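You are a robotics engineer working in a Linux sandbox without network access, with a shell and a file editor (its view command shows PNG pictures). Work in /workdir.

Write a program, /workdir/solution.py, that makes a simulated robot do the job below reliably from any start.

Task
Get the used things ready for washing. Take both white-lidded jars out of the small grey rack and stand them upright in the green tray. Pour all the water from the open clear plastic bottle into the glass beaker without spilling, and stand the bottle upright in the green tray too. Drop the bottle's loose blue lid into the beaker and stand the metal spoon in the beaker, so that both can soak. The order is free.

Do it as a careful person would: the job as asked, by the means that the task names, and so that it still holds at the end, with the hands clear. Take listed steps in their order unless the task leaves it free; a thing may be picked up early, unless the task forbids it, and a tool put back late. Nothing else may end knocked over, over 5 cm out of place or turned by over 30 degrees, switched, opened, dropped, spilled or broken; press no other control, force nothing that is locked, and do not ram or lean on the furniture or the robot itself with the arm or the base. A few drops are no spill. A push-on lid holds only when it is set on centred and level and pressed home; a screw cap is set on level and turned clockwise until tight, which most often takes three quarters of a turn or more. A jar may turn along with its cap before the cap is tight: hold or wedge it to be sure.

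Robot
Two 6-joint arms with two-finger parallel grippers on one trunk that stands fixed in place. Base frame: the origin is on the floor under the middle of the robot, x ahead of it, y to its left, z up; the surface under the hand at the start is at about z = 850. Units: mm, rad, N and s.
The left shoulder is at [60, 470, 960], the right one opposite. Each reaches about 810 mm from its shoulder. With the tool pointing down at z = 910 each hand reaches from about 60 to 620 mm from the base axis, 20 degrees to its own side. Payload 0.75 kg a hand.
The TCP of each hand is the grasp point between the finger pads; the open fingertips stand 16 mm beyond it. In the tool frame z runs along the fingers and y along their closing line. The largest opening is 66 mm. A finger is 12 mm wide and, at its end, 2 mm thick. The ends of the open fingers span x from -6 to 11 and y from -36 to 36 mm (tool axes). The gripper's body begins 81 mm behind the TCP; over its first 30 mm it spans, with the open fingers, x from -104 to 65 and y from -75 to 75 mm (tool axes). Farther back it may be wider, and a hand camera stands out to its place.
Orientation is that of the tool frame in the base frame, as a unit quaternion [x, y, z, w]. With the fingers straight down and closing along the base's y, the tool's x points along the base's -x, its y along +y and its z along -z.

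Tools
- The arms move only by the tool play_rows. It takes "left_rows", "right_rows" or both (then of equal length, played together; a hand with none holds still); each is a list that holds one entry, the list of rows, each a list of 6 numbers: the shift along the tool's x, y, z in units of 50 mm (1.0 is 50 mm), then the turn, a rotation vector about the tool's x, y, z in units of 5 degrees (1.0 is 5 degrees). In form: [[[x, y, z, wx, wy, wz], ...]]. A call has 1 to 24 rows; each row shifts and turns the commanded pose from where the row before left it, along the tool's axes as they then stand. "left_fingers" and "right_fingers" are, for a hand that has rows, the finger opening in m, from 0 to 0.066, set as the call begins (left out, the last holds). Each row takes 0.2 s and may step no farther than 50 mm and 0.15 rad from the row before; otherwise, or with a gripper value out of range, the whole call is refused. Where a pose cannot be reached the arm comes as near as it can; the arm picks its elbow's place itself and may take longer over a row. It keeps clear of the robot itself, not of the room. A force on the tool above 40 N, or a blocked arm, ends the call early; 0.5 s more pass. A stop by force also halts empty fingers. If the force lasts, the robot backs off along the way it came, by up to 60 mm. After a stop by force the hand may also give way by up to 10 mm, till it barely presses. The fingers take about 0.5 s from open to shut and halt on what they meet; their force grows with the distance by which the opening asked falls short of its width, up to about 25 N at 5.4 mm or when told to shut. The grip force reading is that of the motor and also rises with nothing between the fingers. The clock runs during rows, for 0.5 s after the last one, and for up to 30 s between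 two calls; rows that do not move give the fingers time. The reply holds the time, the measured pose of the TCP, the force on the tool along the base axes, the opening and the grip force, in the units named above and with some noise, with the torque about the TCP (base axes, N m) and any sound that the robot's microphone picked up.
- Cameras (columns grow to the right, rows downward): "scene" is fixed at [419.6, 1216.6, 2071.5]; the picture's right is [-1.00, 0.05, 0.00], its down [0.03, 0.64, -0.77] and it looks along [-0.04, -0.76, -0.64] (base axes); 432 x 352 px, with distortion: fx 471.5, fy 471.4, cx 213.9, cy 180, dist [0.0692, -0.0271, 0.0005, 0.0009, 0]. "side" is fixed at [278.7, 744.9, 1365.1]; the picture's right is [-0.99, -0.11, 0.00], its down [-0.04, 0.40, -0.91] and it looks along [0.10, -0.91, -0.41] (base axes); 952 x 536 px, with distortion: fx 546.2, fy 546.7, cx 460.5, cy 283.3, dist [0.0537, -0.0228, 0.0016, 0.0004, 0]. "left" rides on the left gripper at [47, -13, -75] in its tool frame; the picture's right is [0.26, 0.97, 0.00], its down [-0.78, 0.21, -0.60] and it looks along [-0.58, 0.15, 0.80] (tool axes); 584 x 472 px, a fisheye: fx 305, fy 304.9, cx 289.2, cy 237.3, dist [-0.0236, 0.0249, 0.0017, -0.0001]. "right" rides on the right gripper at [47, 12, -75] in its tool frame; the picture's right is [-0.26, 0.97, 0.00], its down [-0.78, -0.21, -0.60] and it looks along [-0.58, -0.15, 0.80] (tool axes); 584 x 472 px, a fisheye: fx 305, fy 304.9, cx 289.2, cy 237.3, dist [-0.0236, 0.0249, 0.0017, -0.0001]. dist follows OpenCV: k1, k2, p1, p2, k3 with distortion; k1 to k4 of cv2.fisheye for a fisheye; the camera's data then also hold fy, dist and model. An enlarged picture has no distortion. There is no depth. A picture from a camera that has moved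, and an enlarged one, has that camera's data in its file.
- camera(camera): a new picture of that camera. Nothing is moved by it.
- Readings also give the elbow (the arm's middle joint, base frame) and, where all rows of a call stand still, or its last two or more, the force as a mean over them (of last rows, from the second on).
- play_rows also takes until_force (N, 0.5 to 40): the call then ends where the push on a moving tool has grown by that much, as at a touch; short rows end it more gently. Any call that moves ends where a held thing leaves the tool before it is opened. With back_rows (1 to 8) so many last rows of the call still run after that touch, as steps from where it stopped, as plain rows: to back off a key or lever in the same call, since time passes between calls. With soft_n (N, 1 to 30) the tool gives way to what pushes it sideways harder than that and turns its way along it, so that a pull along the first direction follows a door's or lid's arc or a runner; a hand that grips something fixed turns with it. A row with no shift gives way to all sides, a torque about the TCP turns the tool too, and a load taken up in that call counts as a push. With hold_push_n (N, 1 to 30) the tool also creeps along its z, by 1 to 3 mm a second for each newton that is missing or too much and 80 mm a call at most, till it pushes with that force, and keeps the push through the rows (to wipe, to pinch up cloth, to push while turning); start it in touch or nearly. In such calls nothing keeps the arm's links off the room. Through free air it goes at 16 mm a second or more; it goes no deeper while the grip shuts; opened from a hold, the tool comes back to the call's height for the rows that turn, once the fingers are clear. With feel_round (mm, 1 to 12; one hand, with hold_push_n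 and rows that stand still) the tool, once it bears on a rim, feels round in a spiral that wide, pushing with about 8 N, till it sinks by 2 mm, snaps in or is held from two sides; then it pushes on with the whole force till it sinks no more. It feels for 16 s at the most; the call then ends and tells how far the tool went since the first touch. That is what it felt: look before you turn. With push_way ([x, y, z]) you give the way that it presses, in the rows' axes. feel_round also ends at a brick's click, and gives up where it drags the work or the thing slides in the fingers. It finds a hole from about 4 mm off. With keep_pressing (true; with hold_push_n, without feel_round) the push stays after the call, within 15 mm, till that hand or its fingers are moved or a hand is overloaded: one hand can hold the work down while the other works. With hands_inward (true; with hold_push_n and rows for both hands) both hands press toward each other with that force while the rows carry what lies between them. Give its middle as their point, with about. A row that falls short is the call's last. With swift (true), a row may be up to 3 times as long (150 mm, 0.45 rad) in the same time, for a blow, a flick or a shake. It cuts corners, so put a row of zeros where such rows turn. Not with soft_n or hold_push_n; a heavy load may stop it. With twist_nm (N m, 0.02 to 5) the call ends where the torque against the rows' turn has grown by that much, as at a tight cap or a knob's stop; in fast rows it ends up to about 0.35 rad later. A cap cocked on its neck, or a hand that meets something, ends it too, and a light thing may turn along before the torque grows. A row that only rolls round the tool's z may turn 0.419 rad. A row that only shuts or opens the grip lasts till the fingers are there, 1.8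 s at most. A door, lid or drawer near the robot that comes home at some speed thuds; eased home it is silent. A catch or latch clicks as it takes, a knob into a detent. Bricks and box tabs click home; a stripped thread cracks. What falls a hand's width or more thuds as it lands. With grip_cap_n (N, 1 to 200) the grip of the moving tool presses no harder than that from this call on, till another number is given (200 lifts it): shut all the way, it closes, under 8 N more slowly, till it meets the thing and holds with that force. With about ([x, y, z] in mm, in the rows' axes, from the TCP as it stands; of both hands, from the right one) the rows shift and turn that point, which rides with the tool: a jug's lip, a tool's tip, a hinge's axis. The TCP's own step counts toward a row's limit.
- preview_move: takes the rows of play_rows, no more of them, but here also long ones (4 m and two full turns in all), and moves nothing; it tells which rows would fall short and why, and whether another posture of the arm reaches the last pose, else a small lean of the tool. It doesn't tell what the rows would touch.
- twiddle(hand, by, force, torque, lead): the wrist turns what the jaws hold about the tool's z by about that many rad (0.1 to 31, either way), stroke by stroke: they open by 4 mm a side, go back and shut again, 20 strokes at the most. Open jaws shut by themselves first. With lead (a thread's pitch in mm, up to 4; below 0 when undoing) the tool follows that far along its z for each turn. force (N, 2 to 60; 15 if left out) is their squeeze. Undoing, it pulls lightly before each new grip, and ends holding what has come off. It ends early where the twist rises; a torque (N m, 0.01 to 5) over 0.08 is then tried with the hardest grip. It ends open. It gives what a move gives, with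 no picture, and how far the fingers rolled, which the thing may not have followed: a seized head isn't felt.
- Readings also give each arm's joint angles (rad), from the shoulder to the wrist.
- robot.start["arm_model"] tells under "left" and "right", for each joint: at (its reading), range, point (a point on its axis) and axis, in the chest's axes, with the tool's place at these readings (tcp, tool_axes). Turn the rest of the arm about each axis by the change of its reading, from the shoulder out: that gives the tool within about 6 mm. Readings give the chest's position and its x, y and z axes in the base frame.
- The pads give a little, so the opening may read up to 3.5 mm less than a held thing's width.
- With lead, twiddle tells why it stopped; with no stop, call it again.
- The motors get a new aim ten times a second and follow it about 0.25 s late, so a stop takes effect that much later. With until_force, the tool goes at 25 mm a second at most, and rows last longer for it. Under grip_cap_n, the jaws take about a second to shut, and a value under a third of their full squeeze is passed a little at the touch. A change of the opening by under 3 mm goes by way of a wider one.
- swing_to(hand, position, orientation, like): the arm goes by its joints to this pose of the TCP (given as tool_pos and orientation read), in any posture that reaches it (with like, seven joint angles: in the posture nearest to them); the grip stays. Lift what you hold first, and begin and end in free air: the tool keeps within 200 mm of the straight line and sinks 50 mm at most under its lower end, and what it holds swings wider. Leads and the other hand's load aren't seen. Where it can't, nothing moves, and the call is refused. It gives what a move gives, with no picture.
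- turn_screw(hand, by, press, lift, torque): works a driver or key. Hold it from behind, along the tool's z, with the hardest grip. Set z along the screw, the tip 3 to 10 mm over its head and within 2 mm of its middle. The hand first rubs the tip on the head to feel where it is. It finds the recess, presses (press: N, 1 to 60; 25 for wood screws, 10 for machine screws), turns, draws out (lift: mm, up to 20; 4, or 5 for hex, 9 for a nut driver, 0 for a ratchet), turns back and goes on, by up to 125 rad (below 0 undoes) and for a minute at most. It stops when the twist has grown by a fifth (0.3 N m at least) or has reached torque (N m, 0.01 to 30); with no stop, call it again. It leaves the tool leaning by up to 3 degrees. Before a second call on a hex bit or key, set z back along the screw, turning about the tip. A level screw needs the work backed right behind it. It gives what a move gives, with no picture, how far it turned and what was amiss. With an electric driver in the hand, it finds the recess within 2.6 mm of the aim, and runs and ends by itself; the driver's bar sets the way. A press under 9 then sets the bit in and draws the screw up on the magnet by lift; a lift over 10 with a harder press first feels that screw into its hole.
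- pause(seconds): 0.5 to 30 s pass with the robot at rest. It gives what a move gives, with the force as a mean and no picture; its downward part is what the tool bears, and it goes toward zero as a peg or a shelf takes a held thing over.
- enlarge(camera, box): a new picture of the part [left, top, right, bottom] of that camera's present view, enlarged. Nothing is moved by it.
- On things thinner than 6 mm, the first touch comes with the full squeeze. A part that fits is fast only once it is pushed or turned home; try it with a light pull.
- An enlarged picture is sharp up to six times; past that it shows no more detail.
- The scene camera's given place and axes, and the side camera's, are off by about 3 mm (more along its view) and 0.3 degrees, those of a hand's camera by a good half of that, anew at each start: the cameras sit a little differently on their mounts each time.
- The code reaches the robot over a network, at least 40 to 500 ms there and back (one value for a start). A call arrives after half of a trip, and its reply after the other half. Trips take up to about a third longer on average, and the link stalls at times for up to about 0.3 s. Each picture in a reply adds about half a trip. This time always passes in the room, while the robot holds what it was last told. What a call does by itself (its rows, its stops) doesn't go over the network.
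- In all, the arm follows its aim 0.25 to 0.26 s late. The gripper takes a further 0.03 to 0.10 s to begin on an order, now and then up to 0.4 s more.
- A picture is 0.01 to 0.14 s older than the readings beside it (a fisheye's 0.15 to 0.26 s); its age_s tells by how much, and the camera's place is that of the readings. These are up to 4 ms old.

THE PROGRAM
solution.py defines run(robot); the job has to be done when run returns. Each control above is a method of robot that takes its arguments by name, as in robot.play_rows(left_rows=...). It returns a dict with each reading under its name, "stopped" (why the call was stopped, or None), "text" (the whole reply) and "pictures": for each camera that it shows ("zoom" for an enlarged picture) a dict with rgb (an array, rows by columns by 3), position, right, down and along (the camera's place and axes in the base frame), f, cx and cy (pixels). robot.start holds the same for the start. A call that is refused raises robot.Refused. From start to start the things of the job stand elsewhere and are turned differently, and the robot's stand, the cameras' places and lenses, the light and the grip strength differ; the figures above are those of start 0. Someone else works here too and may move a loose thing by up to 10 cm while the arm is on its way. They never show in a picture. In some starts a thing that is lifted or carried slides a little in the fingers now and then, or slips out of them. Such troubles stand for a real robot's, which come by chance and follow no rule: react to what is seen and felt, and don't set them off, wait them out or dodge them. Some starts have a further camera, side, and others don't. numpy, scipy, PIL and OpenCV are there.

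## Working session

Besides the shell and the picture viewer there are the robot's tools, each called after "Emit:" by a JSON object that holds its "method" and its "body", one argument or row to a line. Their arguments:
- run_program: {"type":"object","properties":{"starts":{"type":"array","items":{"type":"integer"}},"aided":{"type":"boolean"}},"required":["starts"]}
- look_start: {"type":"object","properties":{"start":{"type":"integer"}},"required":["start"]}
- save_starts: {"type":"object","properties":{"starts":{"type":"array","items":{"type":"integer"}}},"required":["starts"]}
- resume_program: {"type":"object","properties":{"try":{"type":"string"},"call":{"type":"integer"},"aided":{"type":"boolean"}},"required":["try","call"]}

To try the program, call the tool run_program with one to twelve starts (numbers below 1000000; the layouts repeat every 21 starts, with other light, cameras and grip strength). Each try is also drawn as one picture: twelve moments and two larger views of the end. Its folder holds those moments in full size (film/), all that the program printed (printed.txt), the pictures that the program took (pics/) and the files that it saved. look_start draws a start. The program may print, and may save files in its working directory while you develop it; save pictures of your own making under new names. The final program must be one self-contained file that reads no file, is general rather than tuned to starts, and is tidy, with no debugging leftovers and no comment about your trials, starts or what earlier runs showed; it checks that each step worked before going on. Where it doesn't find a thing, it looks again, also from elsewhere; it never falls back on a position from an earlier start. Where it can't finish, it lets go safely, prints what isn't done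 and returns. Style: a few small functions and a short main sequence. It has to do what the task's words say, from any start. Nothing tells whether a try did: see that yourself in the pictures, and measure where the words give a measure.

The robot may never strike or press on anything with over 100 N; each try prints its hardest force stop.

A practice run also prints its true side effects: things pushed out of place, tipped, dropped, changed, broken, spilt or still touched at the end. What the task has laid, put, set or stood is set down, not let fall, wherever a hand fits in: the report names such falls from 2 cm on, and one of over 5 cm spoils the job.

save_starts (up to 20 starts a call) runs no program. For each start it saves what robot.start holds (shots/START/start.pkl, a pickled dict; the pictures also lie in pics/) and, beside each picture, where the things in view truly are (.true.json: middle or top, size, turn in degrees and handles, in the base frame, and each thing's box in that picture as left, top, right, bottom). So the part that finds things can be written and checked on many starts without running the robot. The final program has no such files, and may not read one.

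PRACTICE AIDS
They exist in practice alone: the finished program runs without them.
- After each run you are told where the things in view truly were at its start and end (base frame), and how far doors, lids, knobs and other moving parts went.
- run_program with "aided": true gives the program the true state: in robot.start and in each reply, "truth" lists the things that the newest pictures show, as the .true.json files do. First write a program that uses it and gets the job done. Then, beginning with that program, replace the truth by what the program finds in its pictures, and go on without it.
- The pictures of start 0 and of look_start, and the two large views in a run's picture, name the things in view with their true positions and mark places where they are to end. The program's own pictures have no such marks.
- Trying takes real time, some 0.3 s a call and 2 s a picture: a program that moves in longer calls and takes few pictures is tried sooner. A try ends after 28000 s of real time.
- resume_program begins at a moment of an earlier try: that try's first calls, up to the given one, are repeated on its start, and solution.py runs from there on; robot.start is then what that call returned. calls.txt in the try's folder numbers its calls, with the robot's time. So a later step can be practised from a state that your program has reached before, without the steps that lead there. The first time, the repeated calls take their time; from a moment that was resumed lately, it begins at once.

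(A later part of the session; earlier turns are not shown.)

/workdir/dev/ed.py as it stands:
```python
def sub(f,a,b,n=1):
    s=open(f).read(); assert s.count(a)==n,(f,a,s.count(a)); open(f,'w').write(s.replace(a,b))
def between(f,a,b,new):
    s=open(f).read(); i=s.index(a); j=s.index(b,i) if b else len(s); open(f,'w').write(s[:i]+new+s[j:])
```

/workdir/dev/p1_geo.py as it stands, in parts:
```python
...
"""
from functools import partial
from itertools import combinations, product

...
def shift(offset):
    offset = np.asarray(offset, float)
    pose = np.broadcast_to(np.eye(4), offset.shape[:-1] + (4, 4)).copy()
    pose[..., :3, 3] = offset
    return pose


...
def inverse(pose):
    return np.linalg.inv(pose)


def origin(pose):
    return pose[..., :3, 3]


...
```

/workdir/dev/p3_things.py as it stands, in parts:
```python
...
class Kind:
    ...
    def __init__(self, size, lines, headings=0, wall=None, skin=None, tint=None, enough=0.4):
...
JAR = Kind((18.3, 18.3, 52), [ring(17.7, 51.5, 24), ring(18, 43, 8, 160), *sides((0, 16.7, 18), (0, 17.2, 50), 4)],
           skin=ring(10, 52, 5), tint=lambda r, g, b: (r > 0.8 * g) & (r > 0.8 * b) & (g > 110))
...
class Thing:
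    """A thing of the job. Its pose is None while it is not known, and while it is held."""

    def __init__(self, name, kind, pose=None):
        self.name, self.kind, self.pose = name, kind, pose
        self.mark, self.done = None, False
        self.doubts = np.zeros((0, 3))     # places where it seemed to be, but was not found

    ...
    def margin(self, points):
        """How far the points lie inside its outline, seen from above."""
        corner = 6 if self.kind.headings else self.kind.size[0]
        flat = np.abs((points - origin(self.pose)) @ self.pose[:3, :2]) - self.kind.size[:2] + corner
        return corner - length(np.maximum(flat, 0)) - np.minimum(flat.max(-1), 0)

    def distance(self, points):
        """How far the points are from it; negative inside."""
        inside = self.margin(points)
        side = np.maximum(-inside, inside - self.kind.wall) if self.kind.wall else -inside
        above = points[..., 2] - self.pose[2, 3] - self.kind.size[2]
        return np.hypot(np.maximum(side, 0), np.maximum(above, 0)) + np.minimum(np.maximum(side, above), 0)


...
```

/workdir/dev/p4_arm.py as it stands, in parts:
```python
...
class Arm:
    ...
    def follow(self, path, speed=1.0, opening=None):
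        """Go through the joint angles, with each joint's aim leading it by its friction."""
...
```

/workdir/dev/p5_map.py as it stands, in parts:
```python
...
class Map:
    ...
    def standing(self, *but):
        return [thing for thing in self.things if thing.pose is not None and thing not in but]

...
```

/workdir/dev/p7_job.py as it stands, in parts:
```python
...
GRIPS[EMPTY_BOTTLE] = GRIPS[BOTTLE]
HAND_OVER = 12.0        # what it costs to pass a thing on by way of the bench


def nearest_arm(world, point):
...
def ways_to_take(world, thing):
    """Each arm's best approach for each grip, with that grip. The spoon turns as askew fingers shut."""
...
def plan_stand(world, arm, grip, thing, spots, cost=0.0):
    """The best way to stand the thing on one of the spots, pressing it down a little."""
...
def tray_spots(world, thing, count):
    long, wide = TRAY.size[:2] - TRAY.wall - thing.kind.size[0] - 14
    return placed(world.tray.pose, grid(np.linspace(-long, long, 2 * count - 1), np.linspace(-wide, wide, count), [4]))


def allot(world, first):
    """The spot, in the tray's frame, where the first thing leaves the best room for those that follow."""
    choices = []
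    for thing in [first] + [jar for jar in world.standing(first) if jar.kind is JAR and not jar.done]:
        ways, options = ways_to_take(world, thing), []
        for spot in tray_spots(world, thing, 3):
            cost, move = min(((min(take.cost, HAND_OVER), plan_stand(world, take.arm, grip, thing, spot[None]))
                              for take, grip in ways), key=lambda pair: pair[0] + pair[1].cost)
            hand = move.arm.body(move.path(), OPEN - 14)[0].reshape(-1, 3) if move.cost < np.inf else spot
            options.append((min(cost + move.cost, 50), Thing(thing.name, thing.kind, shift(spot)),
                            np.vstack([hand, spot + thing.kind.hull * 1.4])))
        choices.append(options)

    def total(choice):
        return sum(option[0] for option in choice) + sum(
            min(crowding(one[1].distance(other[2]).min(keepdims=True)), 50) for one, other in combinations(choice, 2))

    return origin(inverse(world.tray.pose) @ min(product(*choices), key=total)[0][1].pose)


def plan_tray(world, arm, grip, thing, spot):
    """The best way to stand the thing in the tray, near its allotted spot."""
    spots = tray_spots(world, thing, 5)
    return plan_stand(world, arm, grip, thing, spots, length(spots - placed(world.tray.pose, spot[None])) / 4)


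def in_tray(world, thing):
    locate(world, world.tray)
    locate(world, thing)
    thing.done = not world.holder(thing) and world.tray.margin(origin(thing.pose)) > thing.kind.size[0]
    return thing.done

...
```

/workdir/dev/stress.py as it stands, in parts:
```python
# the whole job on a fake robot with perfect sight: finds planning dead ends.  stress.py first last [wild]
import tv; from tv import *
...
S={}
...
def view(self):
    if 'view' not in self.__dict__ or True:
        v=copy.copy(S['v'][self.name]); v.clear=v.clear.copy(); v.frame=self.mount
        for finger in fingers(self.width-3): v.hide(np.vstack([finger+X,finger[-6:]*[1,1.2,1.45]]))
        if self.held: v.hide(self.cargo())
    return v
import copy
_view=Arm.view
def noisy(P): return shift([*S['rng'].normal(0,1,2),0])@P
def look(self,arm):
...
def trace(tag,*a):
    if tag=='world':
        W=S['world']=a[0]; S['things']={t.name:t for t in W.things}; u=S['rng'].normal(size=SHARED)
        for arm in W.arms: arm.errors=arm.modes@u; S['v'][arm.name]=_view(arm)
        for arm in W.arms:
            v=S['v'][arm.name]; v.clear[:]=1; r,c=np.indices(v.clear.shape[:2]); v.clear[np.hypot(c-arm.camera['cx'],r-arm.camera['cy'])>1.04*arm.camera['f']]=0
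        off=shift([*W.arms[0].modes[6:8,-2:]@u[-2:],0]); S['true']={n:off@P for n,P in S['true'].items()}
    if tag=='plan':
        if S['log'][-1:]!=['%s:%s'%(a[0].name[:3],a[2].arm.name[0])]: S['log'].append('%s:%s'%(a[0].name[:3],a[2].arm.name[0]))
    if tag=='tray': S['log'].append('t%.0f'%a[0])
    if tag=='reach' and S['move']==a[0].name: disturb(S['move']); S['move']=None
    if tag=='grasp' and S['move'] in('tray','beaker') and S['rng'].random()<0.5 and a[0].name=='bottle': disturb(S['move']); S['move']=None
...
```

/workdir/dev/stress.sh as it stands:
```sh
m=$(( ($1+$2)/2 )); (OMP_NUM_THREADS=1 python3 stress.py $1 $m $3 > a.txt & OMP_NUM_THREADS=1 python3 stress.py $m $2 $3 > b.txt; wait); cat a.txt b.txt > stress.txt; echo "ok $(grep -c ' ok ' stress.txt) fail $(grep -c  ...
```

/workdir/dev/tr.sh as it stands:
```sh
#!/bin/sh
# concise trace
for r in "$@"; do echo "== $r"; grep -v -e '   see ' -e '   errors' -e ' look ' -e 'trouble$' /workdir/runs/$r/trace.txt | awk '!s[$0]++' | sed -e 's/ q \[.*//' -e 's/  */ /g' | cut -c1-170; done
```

```bash
cd /workdir/dev; python3 --version; python3 - <<'EOF'
from ed import *
between('p7_job.py','def allot(','def plan_tray(','''def allot(world, first):
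    """The spot, in the tray's frame, where the first thing leaves the best room for those that follow."""
    things = [first] + [jar for jar in world.standing(first) if jar.kind is JAR and not jar.done]
    ways = {thing: ways_to_take(world, thing) for thing in things}

    @lru_cache(None)
    def cost(*places):
        """What it costs to bring the last thing to its spot, with the earlier ones on theirs."""
        *earlier, (thing, spot) = places
        trial, least = copy(world), HOPELESS
        trial.things = world.things + [Thing(other.name, other.kind, shift(at), slack=4) for other, at in earlier]
        for take, grip in ways[thing]:
            fetch = min(take.cost, HAND_OVER)
            if fetch < least:
                least = min(least, fetch + plan_stand(trial, take.arm, grip, thing, np.array([spot])).cost)
        return least

    least, best = np.inf, None
    choices = product(*[[(thing, tuple(spot)) for spot in tray_spots(world, thing, 3)] for thing in things])
    for places in sorted(choices, key=lambda places: sum(map(cost, places))):
        costs = list(map(cost, places))
        for count in range(1, len(places)):
            if sum(costs) < least - 1:
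                costs[count] = cost(*places[:count + 1])
        if sum(costs) < least - 1:
            least, best = sum(costs), places[0][1]
    trace('allot', least, cost.cache_info().currsize)
    return origin(inverse(world.tray.pose) @ shift(best))


''')
sub('p7_job.py','''HAND_OVER = 12.0        # what it costs to pass a thing on by way of the bench
''','''HAND_OVER = 12.0        # what it costs to pass a thing on by way of the bench
HOPELESS = 60.0         # what it costs if there is no way at all
''')
sub('p1_geo.py','''from functools import partial
from itertools import combinations, product''','''from copy import copy
from functools import lru_cache, partial
from itertools import product''')
sub('p3_things.py','''    def __init__(self, name, kind, pose=None):
        self.name, self.kind, self.pose = name, kind, pose
''','''    def __init__(self, name, kind, pose=None, slack=0.0):
        self.name, self.kind, self.pose = name, kind, pose
        self.slack = slack                 # by how much it may be off that pose
''')
sub('p3_things.py','''        inside = self.margin(points)
''','''        inside = self.margin(points) + self.slack
''')
sub('stress.py',"    if tag=='tray':","    if tag=='allot': S['log'].append('a%.0f/%d'%a)\n    if tag=='tray':")
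sub('stress.py',"\nimport copy\n","\n"); sub('stress.py',"copy.copy(","copy(")
EOF
time sh stress.sh 0 21 >/dev/null; cut -c1-190 stress.txt
```

```text
Python 3.13.15
0 L0 ok a10/304 bot:r a8/213 t2 a6/46 fir:l t2 a2/15 sec:l t1 lid:l spo:r elbow 0.87 16s 
1 L1 ok a18/323 bot:r a17/323 t1 a16/55 fir:l t6 a7/15 sec:l t6 lid:l spo:r moved spoon to [ 438. -268.] spo:r elbow 0.73 15s 
2 L2 ok a17/142 bot:l a30/183 t3 a4/46 fir:l t1 a1/15 sec:l t1 lid:l spo:r elbow 0.64 12s 
3 L3 ok a15/186 bot:r a14/187 t7 a7/54 fir:l t2 a2/15 sec:l t1 lid:l spo:r elbow 0.64 16s 
4 L4 ok a9/132 bot:r a8/107 t2 a6/36 fir:l t2 a2/15 sec:l t1 lid:l spo:r elbow 0.92 12s 
5 L5 ok a14/112 bot:r a12/112 t7 a5/45 fir:l t1 a1/15 sec:l t1 lid:r spo:r elbow 0.70 12s 
6 L6 ok a8/173 bot:r a8/154 t1 a6/48 fir:l t3 a1/15 sec:l t0 lid:l spo:r moved spoon to [ 377. -232.] spo:r elbow 0.78 13s 
7 L7 ok a10/192 bot:r a13/257 t4 a7/38 fir:l t2 a3/15 sec:r t2 lid:r spo:r elbow 0.92 14s 
8 L8 ok a11/220 bot:r a9/220 t2 a7/46 fir:l t2 a2/15 sec:l t1 lid:l spo:r elbow 0.65 16s 
9 L9 ok a7/404 bot:l a29/176 t2 a3/41 fir:l t0 a1/15 sec:l t0 lid:l spo:r moved spoon to [ 437. -244.] spo:r elbow 0.78 18s 
10 L10 ok a8/270 bot:r a7/207 t1 a5/49 fir:l t2 a1/15 sec:l t0 lid:r spo:r elbow 0.89 14s 
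11 L11 ok a14/466 bot:r a23/247 t1 a12/40 fir:r t3 a2/15 sec:r t1 lid:r spo:r moved spoon to [ 318. -473.] spo:r elbow 0.89 20s 
12 L12 ok a20/281 bot:r a66/398 tinf a9/238 bot:l t1 a6/54 fir:l t2 a2/15 sec:l t1 lid:r spo:r elbow 0.94 24s 
13 L13 ok a13/241 bot:r a12/158 t3 a9/51 fir:l t4 a3/15 sec:l t2 lid:l spo:r elbow 0.74 13s 
14 L14 ok a14/128 bot:r a12/128 t4 a7/38 fir:l t3 a2/15 sec:l t1 lid:l spo:r moved spoon to [ 453. -417.] spo:r elbow 0.78 13s 
15 L15 ok a11/99 bot:r a10/99 t4 a6/59 fir:l t2 a2/15 sec:l t1 lid:l spo:r elbow 0.89 12s 
16 L16 ok a11/258 bot:r a11/247 t3 a7/57 fir:l t2 a2/15 sec:l t2 lid:l spo:r elbow 0.80 15s 
17 L17 ok a15/176 bot:r a18/137 t3 a9/40 fir:l t4 a4/15 sec:r t3 lid:r spo:r elbow 0.85 10s 
18 L18 ok a11/164 bot:r a9/169 t2 a7/55 fir:l t2 a2/15 sec:l t2 lid:l spo:r elbow 0.74 12s 
19 L19 ok a14/351 bot:r a16/292 t2 a10/41 fir:l t4 a5/15 sec:r t1 lid:l spo:r elbow 0.85 14s 
20 L20 ok a10/360 bot:r a9/222 t1 a6/45 fir:l t3 a2/15 sec:l t2 lid:r spo:r elbow 0.95 14s 
real	2m41.854s
user	4m56.393s
sys	0m5.774s
```

```bash
cd /workdir/dev; nohup sh -c 'sh stress.sh 21 189 > s1.out; cp stress.txt s1.txt; sh stress.sh 200 326 wild > s2.out; cp stress.txt s2.txt' > /dev/null 2>&1 & sleep 570; cat a.txt b.txt | wc -l; grep -h -e FAIL -e Trouble a.txt b.txt | cut -c1-300
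```

```text
70
```

```bash
cd /workdir/dev; sh tr.sh 011_start8 | grep -B6 -A4 "bottle slipped" | cut -c1-150; for r in ../runs/01[234]*; do grep "in hand" $r/trace.txt | awk -v r=$(basename $r) '{n=$4; if(n=="first"||n=="second") n=$4" jar"; c[n]++; if(c[n]>1) l[n]=l[n]" | "$0} END{for(n in l) print r, l[n]}'; done | sed -e 's/  */ /g' -e 's/in hand //g' -e 's/ w [0-9.]*//g' | cut -c1-260
```

```text
 57.8 seek spoon 0.33 d256 lat 6.8 dep -4.9 [ 342.4 -231.5 852. ]
 57.8 plan bottle right cost 6.0 pitch 20 h 52 flip -1
 70.1 reach bottle call 26 at [ 512.4 -193.7 902. ] miss [ 1. -2.2 -0.5] rot 0.4 w 66.0 F [-11.4, -8.5, 4.3]
 71.6 grasp bottle call 27 at [ 512.4 -193.7 902. ] miss [ 0.8 -1.9 -1.3] rot 0.5 w 49.6 F [-6.3, -4.8, 5.1]
 74.2 TRUE moved call 29 rinse water bottle [ 521. -197. 897.] -> [ 526. -191. 897.] tilt 1
 74.2 in hand bottle call 29 [39.5 -0.2 21.1] tilt off 1 w 32.6 z 897.0
 74.2 PRINT Trouble: the bottle slipped out of the fingers
 87.9 seek bottle 0.59 d1100 [ 519.4 -186.2 852. ]
 87.9 plan bottle right cost 6.5 pitch 20 h 52 flip -1
109.8 reach bottle call 47 at [ 519.5 -187.8 902. ] miss [ 1. 0.7 -0.4] rot 0.2 w 66.0 F [-11.3, -6.9, 4.7]
111.3 grasp bottle call 48 at [ 519.5 -187.8 902. ] miss [ 1.6 0.9 -1.1] rot 0.2 w 48.6 F [-10.5, -3.7, 6.3]
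012_start29 | 130.3 bottle call 54 [-1.4 2.4 -6.9] tilt off 4 z 942.0
012_start30 | 375.9 spoon call 199 [-1.9 -5.6 -2.6] tilt off 93 z 904.0 | 379.8 spoon call 200 [-0.5 -3.9 -1.7] tilt off 75 z 1065.0 | 387.3 spoon call 203 [-2. -4.6 -0.3] tilt off 58 z 1036.0 | 390.6 spoon call 204 [-2.7 -4.4 -0.2] tilt off 2 z 1041.0
012_start30 | 106.2 bottle call 42 [ 2.5 1.9 -9.6] tilt off -2 z 1013.0 | 117.6 bottle call 46 [ 0.4 -0.9 -7.2] tilt off -1 z 1001.0 | 128.4 bottle call 49 [ 5.4 -0.6 -6.4] tilt off -3 z 1113.0 | 149.7 bottle call 62 [ 2.3 -3.6 -7.4] tilt off -0 z 901.0
012_start31 | 366.4 spoon call 180 [ 2.6 -0.3 1.8] tilt off 1 z 1068.0
012_start31 | 221.1 first jar call 91 [ 0.9 0.5 -0.8] tilt off -1 z 1041.0
012_start31 | 107.0 bottle call 41 [-0.2 -1.5 2.8] tilt off -0 z 1009.0 | 118.5 bottle call 45 [-1.4 0.4 -1.3] tilt off -1 z 1006.0
012_start32 | 247.3 second jar call 109 [ 0.4 -0.3 -6.8] tilt off 0 z 993.0
012_start32 | 370.4 spoon call 178 [-3.2 -2.3 -0.4] tilt off 6 z 1001.0 | 375.4 spoon call 179 [-2.5 1.8 -0.2] tilt off 1 z 1069.0 | 383.5 spoon call 182 [-2.4 -2.5 3.6] tilt off 2 z 1018.0
012_start32 | 112.4 bottle call 41 [-0.8 0.6 5.1] tilt off -1 z 1009.0 | 131.6 bottle call 47 [-0.2 1.9 1.1] tilt off -0 z 1107.0 | 147.5 bottle call 53 [-3.5 -1.5 -0. ] tilt off 1 z 941.0
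012_start33 | 414.7 spoon call 233 [2.2 0.1 5.8] tilt off 5 z 1029.0
012_start33 | 202.3 bottle call 92 [-0.5 -2.8 6.7] tilt off 3 z 933.0
012_start34 | 342.5 spoon call 185 [-1.4 -2.7 0.8] tilt off 0 z 1016.0
012_start34 | 97.5 bottle call 45 [-1.6 0.3 5.3] tilt off -1 z 1007.0 | 111.2 bottle call 50 [-0.1 -2. 1.7] tilt off 1 z 1018.0
012_start35 | 380.2 spoon call 210 [17. 0.7 34.4] tilt off 5 z 1031.0 | 387.1 spoon call 213 [19.1 -0.8 35.5] tilt off 35 z 1020.0 | 395.3 spoon call 218 [20.2 -1.4 38. ] tilt off 42 z 943.0
012_start35 | 132.4 bottle call 61 [ 4.6 -0. -3.9] tilt off -0 z 983.0
012_start37 | 314.8 spoon call 183 [ 2.2 -0.3 1.2] tilt off -1 z 1044.0
012_start39 | 91.2 bottle call 44 [-1.4 -0.8 -4.9] tilt off 0 z 987.0
012_start40 | 308.9 second jar call 141 [ 1.9 0.3 -0.3] tilt off 1 z 918.0 | 374.7 second jar call 173 [-3.2 -0.1 1.2] tilt off -0 z 917.0
012_start40 | 95.2 bottle call 31 [ 0.9 -2. -5.4] tilt off 0 z 1070.0 | 146.6 bottle call 51 [ 7.1 -0.7 -4.9] tilt off -0 z 939.0
013_start30 | 367.1 spoon call 184 [128.8 -52.6 97.9] tilt off 9 z 857.0 | 445.9 spoon call 219 [-1.1 0.9 2.1] tilt off 19 z 901.0 | 449.4 spoon call 220 [-1.2 1.9 2.5] tilt off 8 z 1057.0 | 457.0 spoon call 223 [-0.9 -0.7 3.8] tilt off 14 z 1019.0 | 459.9 spo
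013_start30 | 101.2 bottle call 38 [-0. 2.7 -6.3] tilt off 0 z 1009.0 | 115.6 bottle call 42 [-2.4 -2.2 -3. ] tilt off 0 z 1021.0 | 121.4 bottle call 43 [ 0.7 -0.3 -5. ] tilt off -1 z 1091.0
013_start33 | 117.2 bottle call 45 [-2.6 0.9 3.1] tilt off 3 z 1023.0
013_start35 | 135.2 bottle call 60 [ 2.8 1.2 -2.9] tilt off -0 z 1012.0 | 166.6 bottle call 70 [ 1.3 -2.5 -3.2] tilt off -0 z 945.0
013_start41 | 81.8 bottle call 31 [ 1.4 -3.4 -3.2] tilt off -0 z 1020.0 | 88.7 bottle call 35 [ 0.4 -1.9 -8.4] tilt off 1 z 990.0 | 123.6 bottle call 47 [ 2.8 -0.5 -5.5] tilt off 1 z 941.0
013_start42 | 108.4 bottle call 39 [1.7 0.3 4.4] tilt off -4 z 985.0 | 111.8 bottle call 40 [3.6 0.8 3.9] tilt off 5 z 1011.0 | 117.5 bottle call 41 [3.5 2. 3.9] tilt off -5 z 1068.0 | 133.7 bottle call 48 [3.8 0.3 2.2] tilt off 5 z 935.0
013_start43 | 267.6 second jar call 137 [4.9 0.3 2.1] tilt off 1 z 913.0
013_start44 | 116.8 bottle call 40 [2.9 1. 3.5] tilt off -1 z 1152.0 | 132.3 bottle call 46 [6.7 0.1 9.7] tilt off 1 z 928.0 | 197.8 bottle call 77 [-0.7 -0.5 -1.5] tilt off 0 z 943.0
013_start46 | 214.9 second jar call 108 [-1.2 -2.4 -2.1] tilt off 0 z 917.0
013_start47 | 342.4 spoon call 190 [1.7 1.2 0.5] tilt off -4 z 1032.0 | 350.5 spoon call 198 [4.3 1.9 1.6] tilt off 1 z 937.0
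013_start47 | 92.1 bottle call 40 [ 0.7 -2.4 -3.8] tilt off 0 z 1014.0 | 105.0 bottle call 44 [-1.5 1.5 -2. ] tilt off -0 z 1018.0
013_start48 | 298.8 spoon call 157 [2.7 1.2 1.6] tilt off 1 z 1061.0
013_start48 | 182.5 first jar call 81 [-1.9 -2.2 -4.1] tilt off -0 z 917.0
013_start49 | 74.5 bottle call 28 [-2.3 -0.1 -1.9] tilt off -0 z 1071.0 | 123.7 bottle call 49 [ 1.1 -1.3 -0.1] tilt off 1 z 940.0
014_start44 | 104.2 bottle call 35 [-0.3 -3.8 2. ] tilt off 1 z 1004.0 | 115.0 bottle call 38 [3.1 0.2 6.1] tilt off 0 z 1001.0 | 117.9 bottle call 39 [0.8 2.2 3.4] tilt off 2 z 1012.0 | 202.4 bottle call 77 [ 0.3 1.7 -3.1] tilt off 0 z 938.0
014_start50 | 235.0 first jar call 97 [-1.6 -3.2 -3.6] tilt off -0 z 878.0
014_start51 | 285.1 spoon call 154 [4.8 3. 4.3] tilt off -4 z 1054.0 | 292.1 spoon call 157 [6.3 0.3 7.1] tilt off 4 z 1025.0
014_start51 | 79.3 bottle call 28 [ 2. 0.4 -4.9] tilt off -2 z 1029.0 | 84.7 bottle call 31 [ 4.1 -0.4 -8.9] tilt off 5 z 1016.0 | 90.9 bottle call 36 [ 5.3 2.2 -9.4] tilt off -4 z 991.0 | 97.8 bottle call 38 [ 9.2 0.8 -7.9] tilt off -4 z 1024.0 | 106.8 bottle
014_start53 | 288.3 second jar call 131 [-4. 1.2 -5.3] tilt off 0 z 928.0
014_start53 | 383.1 spoon call 185 [-4.2 1.1 4. ] tilt off 3 z 1047.0 | 388.5 spoon call 189 [-9.5 1.7 3.7] tilt off 3 z 944.0
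014_start53 | 78.0 bottle call 25 [2.3 1.6 1.4] tilt off -2 z 1102.0 | 84.8 bottle call 29 [4.4 2. 1.6] tilt off 4 z 1013.0 | 92.4 bottle call 33 [ 3.6 -0.5 3.5] tilt off -3 z 979.0 | 111.3 bottle call 38 [2.5 1.7 1. ] tilt off 4 z 1015.0 | 115.6 bottle call 3
014_start54 | 110.0 bottle call 40 [2.9 0.2 1.4] tilt off 0 z 1012.0 | 139.3 bottle call 50 [-0. -1.2 -1.2] tilt off -0 z 938.0
014_start55 | 117.1 bottle call 44 [ 1.8 -0.3 3.9] tilt off -0 z 1063.0
014_start56 | 348.0 spoon call 184 [ 3.3 -2.5 2.9] tilt off 2 z 1036.0
014_start56 | 75.0 bottle call 28 [ 3.7 1.3 -2.3] tilt off -0 z 1028.0 | 93.8 bottle call 37 [ 2.1 -1.6 -0. ] tilt off -0 z 997.0 | 127.1 bottle call 48 [-0.9 0.6 -3.1] tilt off 1 z 942.0
014_start57 | 101.2 bottle call 36 [-0.7 0.1 -4.5] tilt off -0 z 1016.0
014_start59 | 581.1 second jar call 331 [-3.4 1.4 0.1] tilt off -0 z 1042.0
014_start59 | 751.8 spoon call 435 [-1.3 -0.7 2.4] tilt off 3 z 1032.0
014_start60 | 112.6 bottle call 41 [-0.9 0. -4.4] tilt off -0 z 1110.0
```

```bash
cd /workdir/dev; ls -la; tail -5 s1.out s2.out; grep -c . s1.txt s2.txt; ps aux | grep python | head
```

```text
total 805292
drwxr-xr-x 4 agent agent      4096 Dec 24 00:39 .
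drwxr-xr-x 7 agent agent      4096 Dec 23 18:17 ..
-rw-r--r-- 1 agent agent      4290 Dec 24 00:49 a.txt
-rw-r--r-- 1 agent agent       987 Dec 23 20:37 after.py
-rw-r--r-- 1 agent agent   2260223 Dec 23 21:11 ard.pkl
-rw-r--r-- 1 agent agent      3572 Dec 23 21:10 ard.py
-rw-r--r-- 1 agent agent       951 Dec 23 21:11 ard2.py
-rw-r--r-- 1 agent agent      1133 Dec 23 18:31 arm0.py
-rw-r--r-- 1 agent agent      4259 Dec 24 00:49 b.txt
-rw-r--r-- 1 agent agent      2545 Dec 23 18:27 b0.txt
-rw-r--r-- 1 agent agent      2725 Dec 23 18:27 b5.txt
-rw-r--r-- 1 agent agent      5891 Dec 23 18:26 ba.py
-rw-r--r-- 1 agent agent  23631743 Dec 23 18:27 ba0.pkl
-rw-r--r-- 1 agent agent   3105110 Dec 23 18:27 ba0.png
-rw-r--r-- 1 agent agent  19162618 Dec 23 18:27 ba5.pkl
-rw-r--r-- 1 agent agent   3365270 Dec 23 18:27 ba5.png
-rwxr-xr-x 1 agent agent       324 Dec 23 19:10 build.sh
-rw-r--r-- 1 agent agent      2720 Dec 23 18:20 calib_body.py
-rw-r--r-- 1 agent agent       586 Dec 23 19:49 calls.py
-rw-r--r-- 1 agent agent 590497763 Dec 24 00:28 cases.pkl
-rw-r--r-- 1 agent agent      1044 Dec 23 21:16 cmd.py
-rw-r--r-- 1 agent agent      2155 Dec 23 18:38 collect.py
-rw-r--r-- 1 agent agent      5775 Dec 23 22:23 debug.py
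-rw-r--r-- 1 agent agent       243 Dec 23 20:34 ed.py
-rw-r--r-- 1 agent agent      2220 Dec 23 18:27 errfit.py
-rw-r--r-- 1 agent agent     43674 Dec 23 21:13 ev.pkl
-rw-r--r-- 1 agent agent      3937 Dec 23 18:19 geo.py
-rw-r--r-- 1 agent agent      1091 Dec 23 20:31 held.py
-rw-r--r-- 1 agent agent        71 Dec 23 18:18 kin.py
-rw-r--r-- 1 agent agent      1036 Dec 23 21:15 look1.py
-rw-r--r-- 1 agent agent      1350 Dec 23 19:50 looks.py
-rw-r--r-- 1 agent agent       912 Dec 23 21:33 moves.py
-rw-r--r-- 1 agent agent   3840426 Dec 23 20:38 o1.png
drwxr-xr-x 2 agent agent      4096 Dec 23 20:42 old
drwxr-xr-x 2 agent agent      4096 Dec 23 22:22 old12
-rw-r--r-- 1 agent agent   2706643 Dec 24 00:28 out.png
-rw-r--r-- 1 agent agent      2238 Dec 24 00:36 p1_geo.py
-rw-r--r-- 1 agent agent      6490 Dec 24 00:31 p2_view.py
-rw-r--r-- 1 agent agent      7269 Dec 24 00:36 p3_things.py
-rw-r--r-- 1 agent agent     11037 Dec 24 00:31 p4_arm.py
-rw-r--r-- 1 agent agent      8886 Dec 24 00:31 p5_map.py
-rw-r--r-- 1 agent agent      6244 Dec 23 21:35 p6_moves.py
-rw-r--r-- 1 agent agent     17195 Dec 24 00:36 p7_job.py
-rw-r--r-- 1 agent agent       186 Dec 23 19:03 pl.sh
-rw-r--r-- 1 agent agent       927 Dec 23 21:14 r15.py
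-rw-r--r-- 1 agent agent      3203 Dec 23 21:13 replay.py
-rw-r--r-- 1 agent agent       665 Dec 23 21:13 replay0.py
-rw-r--r-- 1 agent agent         0 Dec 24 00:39 s1.out
-rw-r--r-- 1 agent agent      1463 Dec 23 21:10 sfit.py
-rw-r--r-- 1 agent agent      1663 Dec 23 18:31 shape_body.py
-rw-r--r-- 1 agent agent      1669 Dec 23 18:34 shapes.py
-rw-r--r-- 1 agent agent       767 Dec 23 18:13 sheet.py
-rw-r--r-- 1 agent agent       685 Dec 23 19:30 shots.py
-rw-r--r-- 1 agent agent    867957 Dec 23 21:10 sight.pkl
-rw-r--r-- 1 agent agent      2153 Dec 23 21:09 sight.py
-rw-r--r-- 1 agent agent   6736217 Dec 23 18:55 spoons.pkl
-rw-r--r-- 1 agent agent       853 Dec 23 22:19 st.py
-rw-r--r-- 1 agent agent      5255 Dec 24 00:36 stress.py
-rw-r--r-- 1 agent agent       288 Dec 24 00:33 stress.sh
-rw-r--r-- 1 agent agent      2116 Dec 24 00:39 stress.txt
-rw-r--r-- 1 agent agent 168027790 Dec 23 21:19 surv.pkl
-rw-r--r-- 1 agent agent      1946 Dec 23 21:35 surv.py
-rw-r--r-- 1 agent agent      1040 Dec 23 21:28 sv2.py
-rw-r--r-- 1 agent agent       551 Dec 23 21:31 sv3.py
-rw-r--r-- 1 agent agent       895 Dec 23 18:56 t1.py
-rw-r--r-- 1 agent agent      1270 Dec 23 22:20 t10.py
-rw-r--r-- 1 agent agent      1933 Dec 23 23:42 t11.py
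-rw-r--r-- 1 agent agent      1899 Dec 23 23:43 t12.py
-rw-r--r-- 1 agent agent       949 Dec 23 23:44 t13.py
-rw-r--r-- 1 agent agent      2172 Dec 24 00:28 t14.py
-rw-r--r-- 1 agent agent       975 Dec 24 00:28 t15.py
-rw-r--r-- 1 agent agent      1230 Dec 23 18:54 t2.py
-rw-r--r-- 1 agent agent       808 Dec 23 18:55 t3.py
-rw-r--r-- 1 agent agent      2092 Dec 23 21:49 t4.py
-rw-r--r-- 1 agent agent       407 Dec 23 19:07 t5.py
-rw-r--r-- 1 agent agent      2028 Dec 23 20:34 t6.py
-rw-r--r-- 1 agent agent      1373 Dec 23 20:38 t7.py
-rw-r--r-- 1 agent agent      1188 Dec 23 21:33 t8.py
-rw-r--r-- 1 agent agent      1429 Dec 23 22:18 t9.py
-rwxr-xr-x 1 agent agent       222 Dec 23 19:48 tr.sh
-rw-r--r-- 1 agent agent       411 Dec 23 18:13 truth.py
-rw-r--r-- 1 agent agent      1542 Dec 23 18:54 tv.py
agent     6931  0.0  0.0   4320  2636 ?        S    00:49   0:00 grep pythontail: option used in invalid context -- 5
grep: s1.txt: No such file or directory
grep: s2.txt: No such file or directory
```

```bash
cd /workdir/dev; cat build.sh; cat stress.sh; wc -l p*.py
```

```text
#!/bin/sh
# build.sh debug [shots] | final
cd /workdir/dev
if [ "$1" = final ]; then cat p[0-9]_*.py | grep -v '^ *trace(' > ../solution.py
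else cat p[0-9]_*.py debug.py > ../solution.py; echo "SHOTS = ${2:-0}" >> ../solution.py; fi
python3 -c "compile(open('/workdir/solution.py').read(),'s','exec')"; wc -l ../solution.py
m=$(( ($1+$2)/2 )); (OMP_NUM_THREADS=1 python3 stress.py $1 $m $3 > a.txt & OMP_NUM_THREADS=1 python3 stress.py $m $2 $3 > b.txt; wait); cat a.txt b.txt > stress.txt; echo "ok $(grep -c ' ok ' stress.txt) fail $(grep -c FAIL stress.txt)"; grep -e FAIL -e Trouble stress.txt | cut -c1-330
   81 p1_geo.py
  123 p2_view.py
  129 p3_things.py
  215 p4_arm.py
  152 p5_map.py
  139 p6_moves.py
  415 p7_job.py
 1254 total
```

```bash
cd /workdir/dev; cat p1_geo.py p2_view.py p3_things.py
```

```text
"""Get the used things ready for washing.

The things are found by matching their outlines in the pictures. Each arm is calibrated against
them with its hand camera, and every grasp, pour and set-down is chosen from many candidates by
reach and clearance. Units: mm and rad, in the base frame; poses are 4 x 4 matrices.
"""
from copy import copy
from functools import lru_cache, partial
from itertools import product

import cv2
import numpy as np
from scipy.optimize import least_squares
from scipy.spatial.transform import Rotation

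X, Y, Z = np.eye(3)
DEG = np.pi / 180
BENCH = 850.0
WORK_AREA = np.array([[235.0, -520.0], [690.0, 380.0]])


class Failed(Exception):
    """A step did not work."""


# ---------------------------------------------------------------------------------- geometry

def shift(offset):
    offset = np.asarray(offset, float)
    pose = np.broadcast_to(np.eye(4), offset.shape[:-1] + (4, 4)).copy()
    pose[..., :3, 3] = offset
    return pose


def turn(axis, angle=1.0):
    vector = np.asarray(angle, float)[..., None] * axis
    pose = shift(np.zeros_like(vector))
    matrices = Rotation.from_rotvec(np.nan_to_num(vector).reshape(-1, 3)).as_matrix()
    pose[..., :3, :3] = matrices.reshape(vector.shape + (3,))
    return pose


def inverse(pose):
    return np.linalg.inv(pose)


def origin(pose):
    return pose[..., :3, 3]


def rotation_vector(pose):
    return Rotation.from_matrix(pose[..., :3, :3]).as_rotvec()


def placed(pose, points):
    """The points (n x 3) of a body that has this pose."""
    return points @ np.swapaxes(pose[..., :3, :3], -1, -2) + origin(pose)[..., None, :]


def length(vectors):
    return np.linalg.norm(vectors, axis=-1)


def bearing(vectors):
    return np.arctan2(vectors[..., 1], vectors[..., 0])


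def wrap(angle):
    return (angle + np.pi) % (2 * np.pi) - np.pi


def grid(*ranges):
    """All combinations of the values, one in a row."""
    return np.stack(np.meshgrid(*ranges, indexing="ij"), -1).reshape(-1, len(ranges)).astype(float)


def attitude(heading, pitch, roll=0.0):
    """The hand points along the heading and down by the pitch; at roll 0 its camera is below."""
    return turn(Z, heading) @ turn(Y, np.pi / 2 + pitch) @ turn(Z, roll)


# ---------------------------------------------------------------------------------- pictures

def camera_frame(camera):
    frame = shift(camera["position"])
    frame[:3, :3] = np.array([camera["right"], camera["down"], camera["along"]]).T
    return frame


def to_pixels(camera, points):
    """Where points, given in the camera's own frame, lie in its picture."""
    flat, depth = points[..., :2], points[..., 2]
    radius = np.hypot(flat[..., 0], flat[..., 1]) + 1e-6
    fisheye = camera.get("model") == "fisheye"
    spread = np.arctan2(radius, depth) if fisheye else radius / np.maximum(depth, 1e-3)
    if "dist" in camera:
        k = camera["dist"]
        spread = spread * np.polyval([*(k[3::-1] if fisheye else k[1::-1]), 1], spread * spread)
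    return flat * (camera["f"] * spread / radius)[..., None] + [camera["cx"], camera["cy"]]


def sample(image, pixels):
    """The image's values at the pixels (m x n x 2), zero outside."""
    return cv2.remap(image, np.clip(pixels, -9, 9999).astype(np.float32), None, cv2.INTER_LINEAR)


def layers(rgb):
    """Colour, thin edges (cosine and sine of twice their direction) and a layer of ones."""
    smooth = np.log(cv2.GaussianBlur(rgb.astype(np.float32), (0, 0), 1.0) + 40)
    slope = cv2.Sobel(smooth, -1, 1, 0) + 1j * cv2.Sobel(smooth, -1, 0, 1)
    doubled = (slope ** 2).sum(2)
    energy = np.abs(doubled) + 1e-9
    across = np.sqrt(doubled / energy)
    across, here = np.dstack([across.real, across.imag]), np.dstack(np.indices(energy.shape)[::-1])
    crest = (energy >= sample(energy, here + across)) & (energy > sample(energy, here - across))
    grain = np.percentile(energy[(smooth.mean(2) >= np.median(smooth.mean(2))) & (rgb.min(2) < 250)], 40)
    edges = crest * doubled / (energy + max(12 * grain, 0.004))
    return np.dstack([rgb, edges.real, edges.imag, np.ones(energy.shape)]).astype(np.float32)


class View:
    """A picture, the pose of its camera, and the edges in it."""

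    def __init__(self, camera, stack):
        self.camera, self.frame = camera, camera_frame(camera)
        self.colour, self.edges, self.clear = (np.ascontiguousarray(part) for part in np.dsplit(stack, [3, 5]))

    def pixels(self, points):
        return to_pixels(self.camera, placed(inverse(self.frame), points))

    def away(self, pose):
        return length(origin(pose - self.frame))

    def aside(self, poses, pose):
        """How far the poses are from the line of sight to the pose."""
        return length(np.cross(origin(poses - pose), origin(pose - self.frame))) / self.away(pose)

    def hide(self, points):
        """Leave out the part of the picture that a body with these corners covers."""
        cv2.fillConvexPoly(self.clear, cv2.convexHull(self.pixels(points).clip(-2000, 2000).astype(np.int32)), 0)

    def facing(self, kind, poses):
        """The poses, but round things turn their x to the camera."""
        if kind.headings:
            return poses
        return poses @ turn(Z, bearing((origin(self.frame - poses)[..., None, :] @ poses[..., :3, :3])[..., 0, :]))

    def shown(self, kind, poses):
        """Which share of a thing is in the clear part of the picture, at each pose."""
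        return sample(self.clear, self.pixels(placed(poses, kind.hull)).reshape(-1, len(kind.hull), 2)).mean(1)

    def align(self, things, step, count):
        """Turn the camera so that the things fit best, all together."""
        spins = turn(grid(*[np.arange(-count, count + 1) * step] * 3))
        back = self.frame @ inverse(self.frame @ spins)
        scores = sum(self.match(thing.kind, back @ self.facing(thing.kind, thing.pose),
                                0.7 * step * self.away(thing.pose)) for thing in things)
        self.frame = self.frame @ spins[np.argmax(scores)]

    def match(self, kind, poses, blur):
        """How well the outline of such a thing fits the edges at each pose, from 0 to 1."""
        sigma = max(blur * self.camera["f"] / self.away(poses).mean(), 0.9)
        edges = cv2.GaussianBlur(self.edges, (0, 0), sigma) * (2.5 * sigma)
        points, ahead = kind.outline
        scores = []
        for part in np.array_split(inverse(self.frame) @ poses, len(poses) // 4000 + 1):
            pixels = to_pixels(self.camera, placed(part, points))
            along = (to_pixels(self.camera, placed(part, ahead)) - pixels) @ [1, 1j]
            fit = -(sample(edges, pixels) @ [1, 1j] * along.conj() / (along + 1e-9)).real
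            clear = sample(self.clear, pixels)
            score = (np.clip(fit, -0.5, 1) * clear).mean(1) / np.maximum(clear.mean(1), 0.75)
            if kind.tint:
                pixels = to_pixels(self.camera, placed(part, kind.skin))
                clear = sample(self.clear, pixels)
                tinted = (kind.tint(*np.moveaxis(sample(self.colour, pixels), -1, 0)) * clear).sum(1)
                score *= np.clip(tinted / (0.6 * clear.sum(1) + 0.5), 0, 1)
            scores.append(score)
        return np.concatenate(scores)


def scene_view(robot, points, detail):
    """The part of the scene camera's view that holds the points, put together from enlargements."""
    camera = robot.start["pictures"]["scene"]
    size = np.array(camera["rgb"].shape[1::-1])
    zoom = np.clip(length(points.mean(0) - camera["position"]) / camera["f"] / detail, 1, 6)
    pixels = to_pixels(camera, placed(inverse(camera_frame(camera)), points))
    tile = np.round(size / zoom)
    low = np.clip(pixels.min(0) - 4, 0, size - tile)
    high = np.clip(pixels.max(0) + 4 - tile, low, size - tile)
    counts = np.ceil((high - low) / (0.92 * tile)).astype(int) + 1
    corners = grid(*[np.linspace(*span) for span in zip(low, high, counts)]).round()
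    parts = [robot.enlarge(camera="scene", box=[int(v) for v in (*corner, *(corner + tile))])["pictures"]["zoom"]
             for corner in corners]
    scales = np.array([parts[0]["f"] / part["f"] for part in parts])
    centres = np.array([[part["cx"], part["cy"]] for part in parts]) * scales[:, None]
    places = centres.max(0) - centres
    width, height = (places.max(0) + size).astype(int)
    stack = np.zeros((height, width, 6), np.float32)
    for part, scale, (left, top) in zip(parts, scales, places):
        moved = cv2.warpAffine(layers(part["rgb"]), np.array([[scale, 0, left], [0, scale, top]]), (width, height))
        stack = np.where(moved[..., 5:] > 0.99, moved, stack)
    return View(dict(parts[0], cx=centres[:, 0].max(), cy=centres[:, 1].max()), stack)


# ------------------------------------------------------------------------------------ things

def strokes(*lines):
    """Points every few millimetres on the lines, and points just ahead of them."""
    lines = [np.array(line, float) for line in lines]
    points = np.vstack([(line[1:] + line[:-1]) / 2 for line in lines])
    steps = np.vstack([np.diff(line, axis=0) for line in lines])
    return points, points + 0.3 * steps / length(steps)[:, None]


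def ring(radius, height, count, span=360, centre=(0, 0), squash=1.0):
    """A level arc; x points to the camera, so that a half ring is the near one."""
    angles = np.linspace(-span / 2, span / 2, count + 1) * DEG
    radius /= np.cos(span * DEG / count / 2)
    return np.c_[centre[0] + radius * np.cos(angles), centre[1] + squash * radius * np.sin(angles),
                 np.full(count + 1, height)]


def sides(start, end, count):
    """A line and its mirror image."""
    line = np.linspace(start, end, count + 1)
    return line, line * [1, -1, 1]


def border(long, wide, height, count, corner):
    """The straight parts of a rounded rectangle."""
    return (*sides((corner - long, wide, height), (long - corner, wide, height), count * 3 // 2),
            *(np.linspace((x, corner - wide, height), (x, wide - corner, height), count + 1) for x in (-long, long)))


class Kind:
    """What a thing looks like and how much room it takes. Its origin is the middle of its foot."""

    def __init__(self, size, lines, headings=0, wall=None, skin=None, tint=None, enough=0.4):
        self.size = np.array(size, float)      # half length, half width, height
        self.outline = strokes(*lines)
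        self.headings = headings               # through how many degrees it looks different
        self.wall = wall                       # how thick its wall is, if things go into it
        self.skin, self.tint = skin, tint      # points on it, and a test of their colour
        self.enough = enough                   # the match at which it counts as seen
        self.middle = self.outline[0].mean(0) * Z
        angles = np.arange(8) * np.pi / 4
        rim = np.c_[np.cos(angles), np.sin(angles), np.zeros(8)]
        self.hull = np.vstack([rim, rim + Z / 2, rim + Z]) * self.size


def plain(r, g, b):
    """Points of the usual brightness count for open bench, the others against it."""
    return np.where(np.abs(g / (np.median(g, -1, keepdims=True) + 1) - 1) < 0.2, 1, -0.8)


FLANKS = [ring(16.3, 94, 8), *sides((0, 25.3, 4), (0, 25.3, 68), 12), *sides((-3, 24, 73), (-3, 17, 84), 3)]
BOTTLE = Kind((25.5, 25.5, 94), [*FLANKS, ring(25, 1.5, 12, 170), ring(24, 38, 16)], enough=0.3)
EMPTY_BOTTLE = Kind(BOTTLE.size, [*FLANKS, ring(24.7, 1.5, 20)], enough=0.3)
GLASS = [ring(34.7, 94, 36), ring(33.5, 1, 6, 150), *sides((0, 33.7, 4), (0, 33.7, 88), 9)]
BEAKER, BEAKER_WITH_SPOON = Kind((36, 36, 95), GLASS, wall=3), Kind((50, 50, 150), GLASS)
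JAR = Kind((18.3, 18.3, 52), [ring(17.7, 51.5, 24), ring(18, 43, 8, 160), *sides((0, 16.7, 18), (0, 17.2, 50), 4)],
           skin=ring(10, 52, 5), tint=lambda r, g, b: (r > 0.8 * g) & (r > 0.8 * b) & (g > 110))
LID = Kind((19, 19, 11), [ring(18.6, 10.6, 20), ring(19, 0.5, 10, 170)],
           skin=ring(11, 11, 5), tint=lambda r, g, b: (b > 1.3 * r) & (b > 1.15 * g))
STEEL = [ring(23, 8, 26, 320, (47.6, 0), 0.6), *sides((-66, 4.2, 2), (-45, 4, 3.5), 3),
         *sides((-45, 4, 3.5), (20, 1.5, 14), 8)]
SPOON = Kind((70, 15, 14), STEEL, 360, skin=ring(88, 0, 24, 360, (8, 0), 0.38), tint=plain)
SPOON_CLOSE_UP = Kind(SPOON.size, STEEL, 360, enough=0.33)
TRAY = Kind((105, 70, 25), [*border(104, 69, 24.5, 8, 14), *border(101, 66, 2, 4, 14)], 180, wall=7,
            skin=grid((-80, -40, 0, 40, 80), (-45, 0, 45), [20]), tint=lambda r, g, b: (g > 1.2 * r) & (g > b))
RACK = Kind((66, 43, 13), [*border(66.3, 43, 12.6, 4, 6),
                           *(ring(18, 12.6, 6, 360, centre) for centre in grid((-40, 0, 40), (-19, 19)))], 180,
            skin=grid((-58, -20, 20, 58), (-38, 0, 38), [13]), tint=lambda r, g, b: r + g + b < 500, enough=0.35)
WATER = Kind((33, 33, 0), [ring(32.5, 0, 24)])
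HANDLE = Kind((3, 3, 35), sides((0, 1.7, -30), (0, 3, 35), 10), enough=0.43)


class Thing:
    """A thing of the job. Its pose is None while it is not known, and while it is held."""

    def __init__(self, name, kind, pose=None, slack=0.0):
        self.name, self.kind, self.pose = name, kind, pose
        self.slack = slack                 # by how much it may be off that pose
        self.mark, self.done = None, False
        self.doubts = np.zeros((0, 3))     # places where it seemed to be, but was not found

    def doubt(self):
        self.doubts, self.pose = np.vstack([self.doubts, origin(self.pose)]), None

    def moved(self, earlier):
        """How far any part of it is from where it would be in the earlier pose."""
        return length(placed(self.pose, self.kind.hull) - placed(earlier, self.kind.hull)).max()

    def margin(self, points):
        """How far the points lie inside its outline, seen from above."""
        corner = 6 if self.kind.headings else self.kind.size[0]
        flat = np.abs((points - origin(self.pose)) @ self.pose[:3, :2]) - self.kind.size[:2] + corner
        return corner - length(np.maximum(flat, 0)) - np.minimum(flat.max(-1), 0)

    def distance(self, points):
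        """How far the points are from it; negative inside."""
        inside = self.margin(points) + self.slack
        side = np.maximum(-inside, inside - self.kind.wall) if self.kind.wall else -inside
        above = points[..., 2] - self.pose[2, 3] - self.kind.size[2]
        return np.hypot(np.maximum(side, 0), np.maximum(above, 0)) + np.minimum(np.maximum(side, above), 0)


def fit(views, kind, poses_at, spans, step, weigh=None):
    """The best pose and its match in all views, coarse to fine. poses_at makes poses of values within the spans (mm)."""
    values = grid(*[np.linspace(-span, span, int(np.ceil(span / step)) * 2 + 1) for span in spans])
    around = grid(*[(-1, 0, 1) if span else [0] for span in spans])
    for keep in (150, 30, 8, 3, 1):
        poses = poses_at(values)
        scores = np.min([view.match(kind, view.facing(kind, poses), max(0.6 * step, 0.5)) for view in views], 0)
        best = np.argsort(-scores * (weigh(poses) if weigh else 1))[:keep]
        step /= 2
        values = np.unique((values[best, None] + step * around).reshape(-1, len(spans)).round(4), axis=0)
    return poses[best[0]], scores[best[0]]


def search(view, kind, guess, reach, depth=0.0, swivel=np.pi, weigh=None):
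    """The pose within reach of the guess where such a thing fits best, and its match.

    It is looked for at the guess's height or, with a depth, that far along the line of sight too.
    """
    sight = origin(guess - view.frame) + kind.middle
    axes = attitude(bearing(sight), -np.arcsin(sight[2] / length(sight)))[:3, :3].T * [[1], [1], [3]] if depth else np.eye(3)
    lever = kind.size[0] / 1.6
    return fit([view], kind, lambda v: shift(v[:, :3] @ axes) @ guess @ turn(Z, v[:, 3] / lever),
               [*np.broadcast_to(reach, 2), depth / 3, min(swivel, kind.headings * DEG / 2) * lever],
               np.clip(np.max(reach) / 6, 2.0, 5.0 if kind.headings else 3.0), weigh)
```

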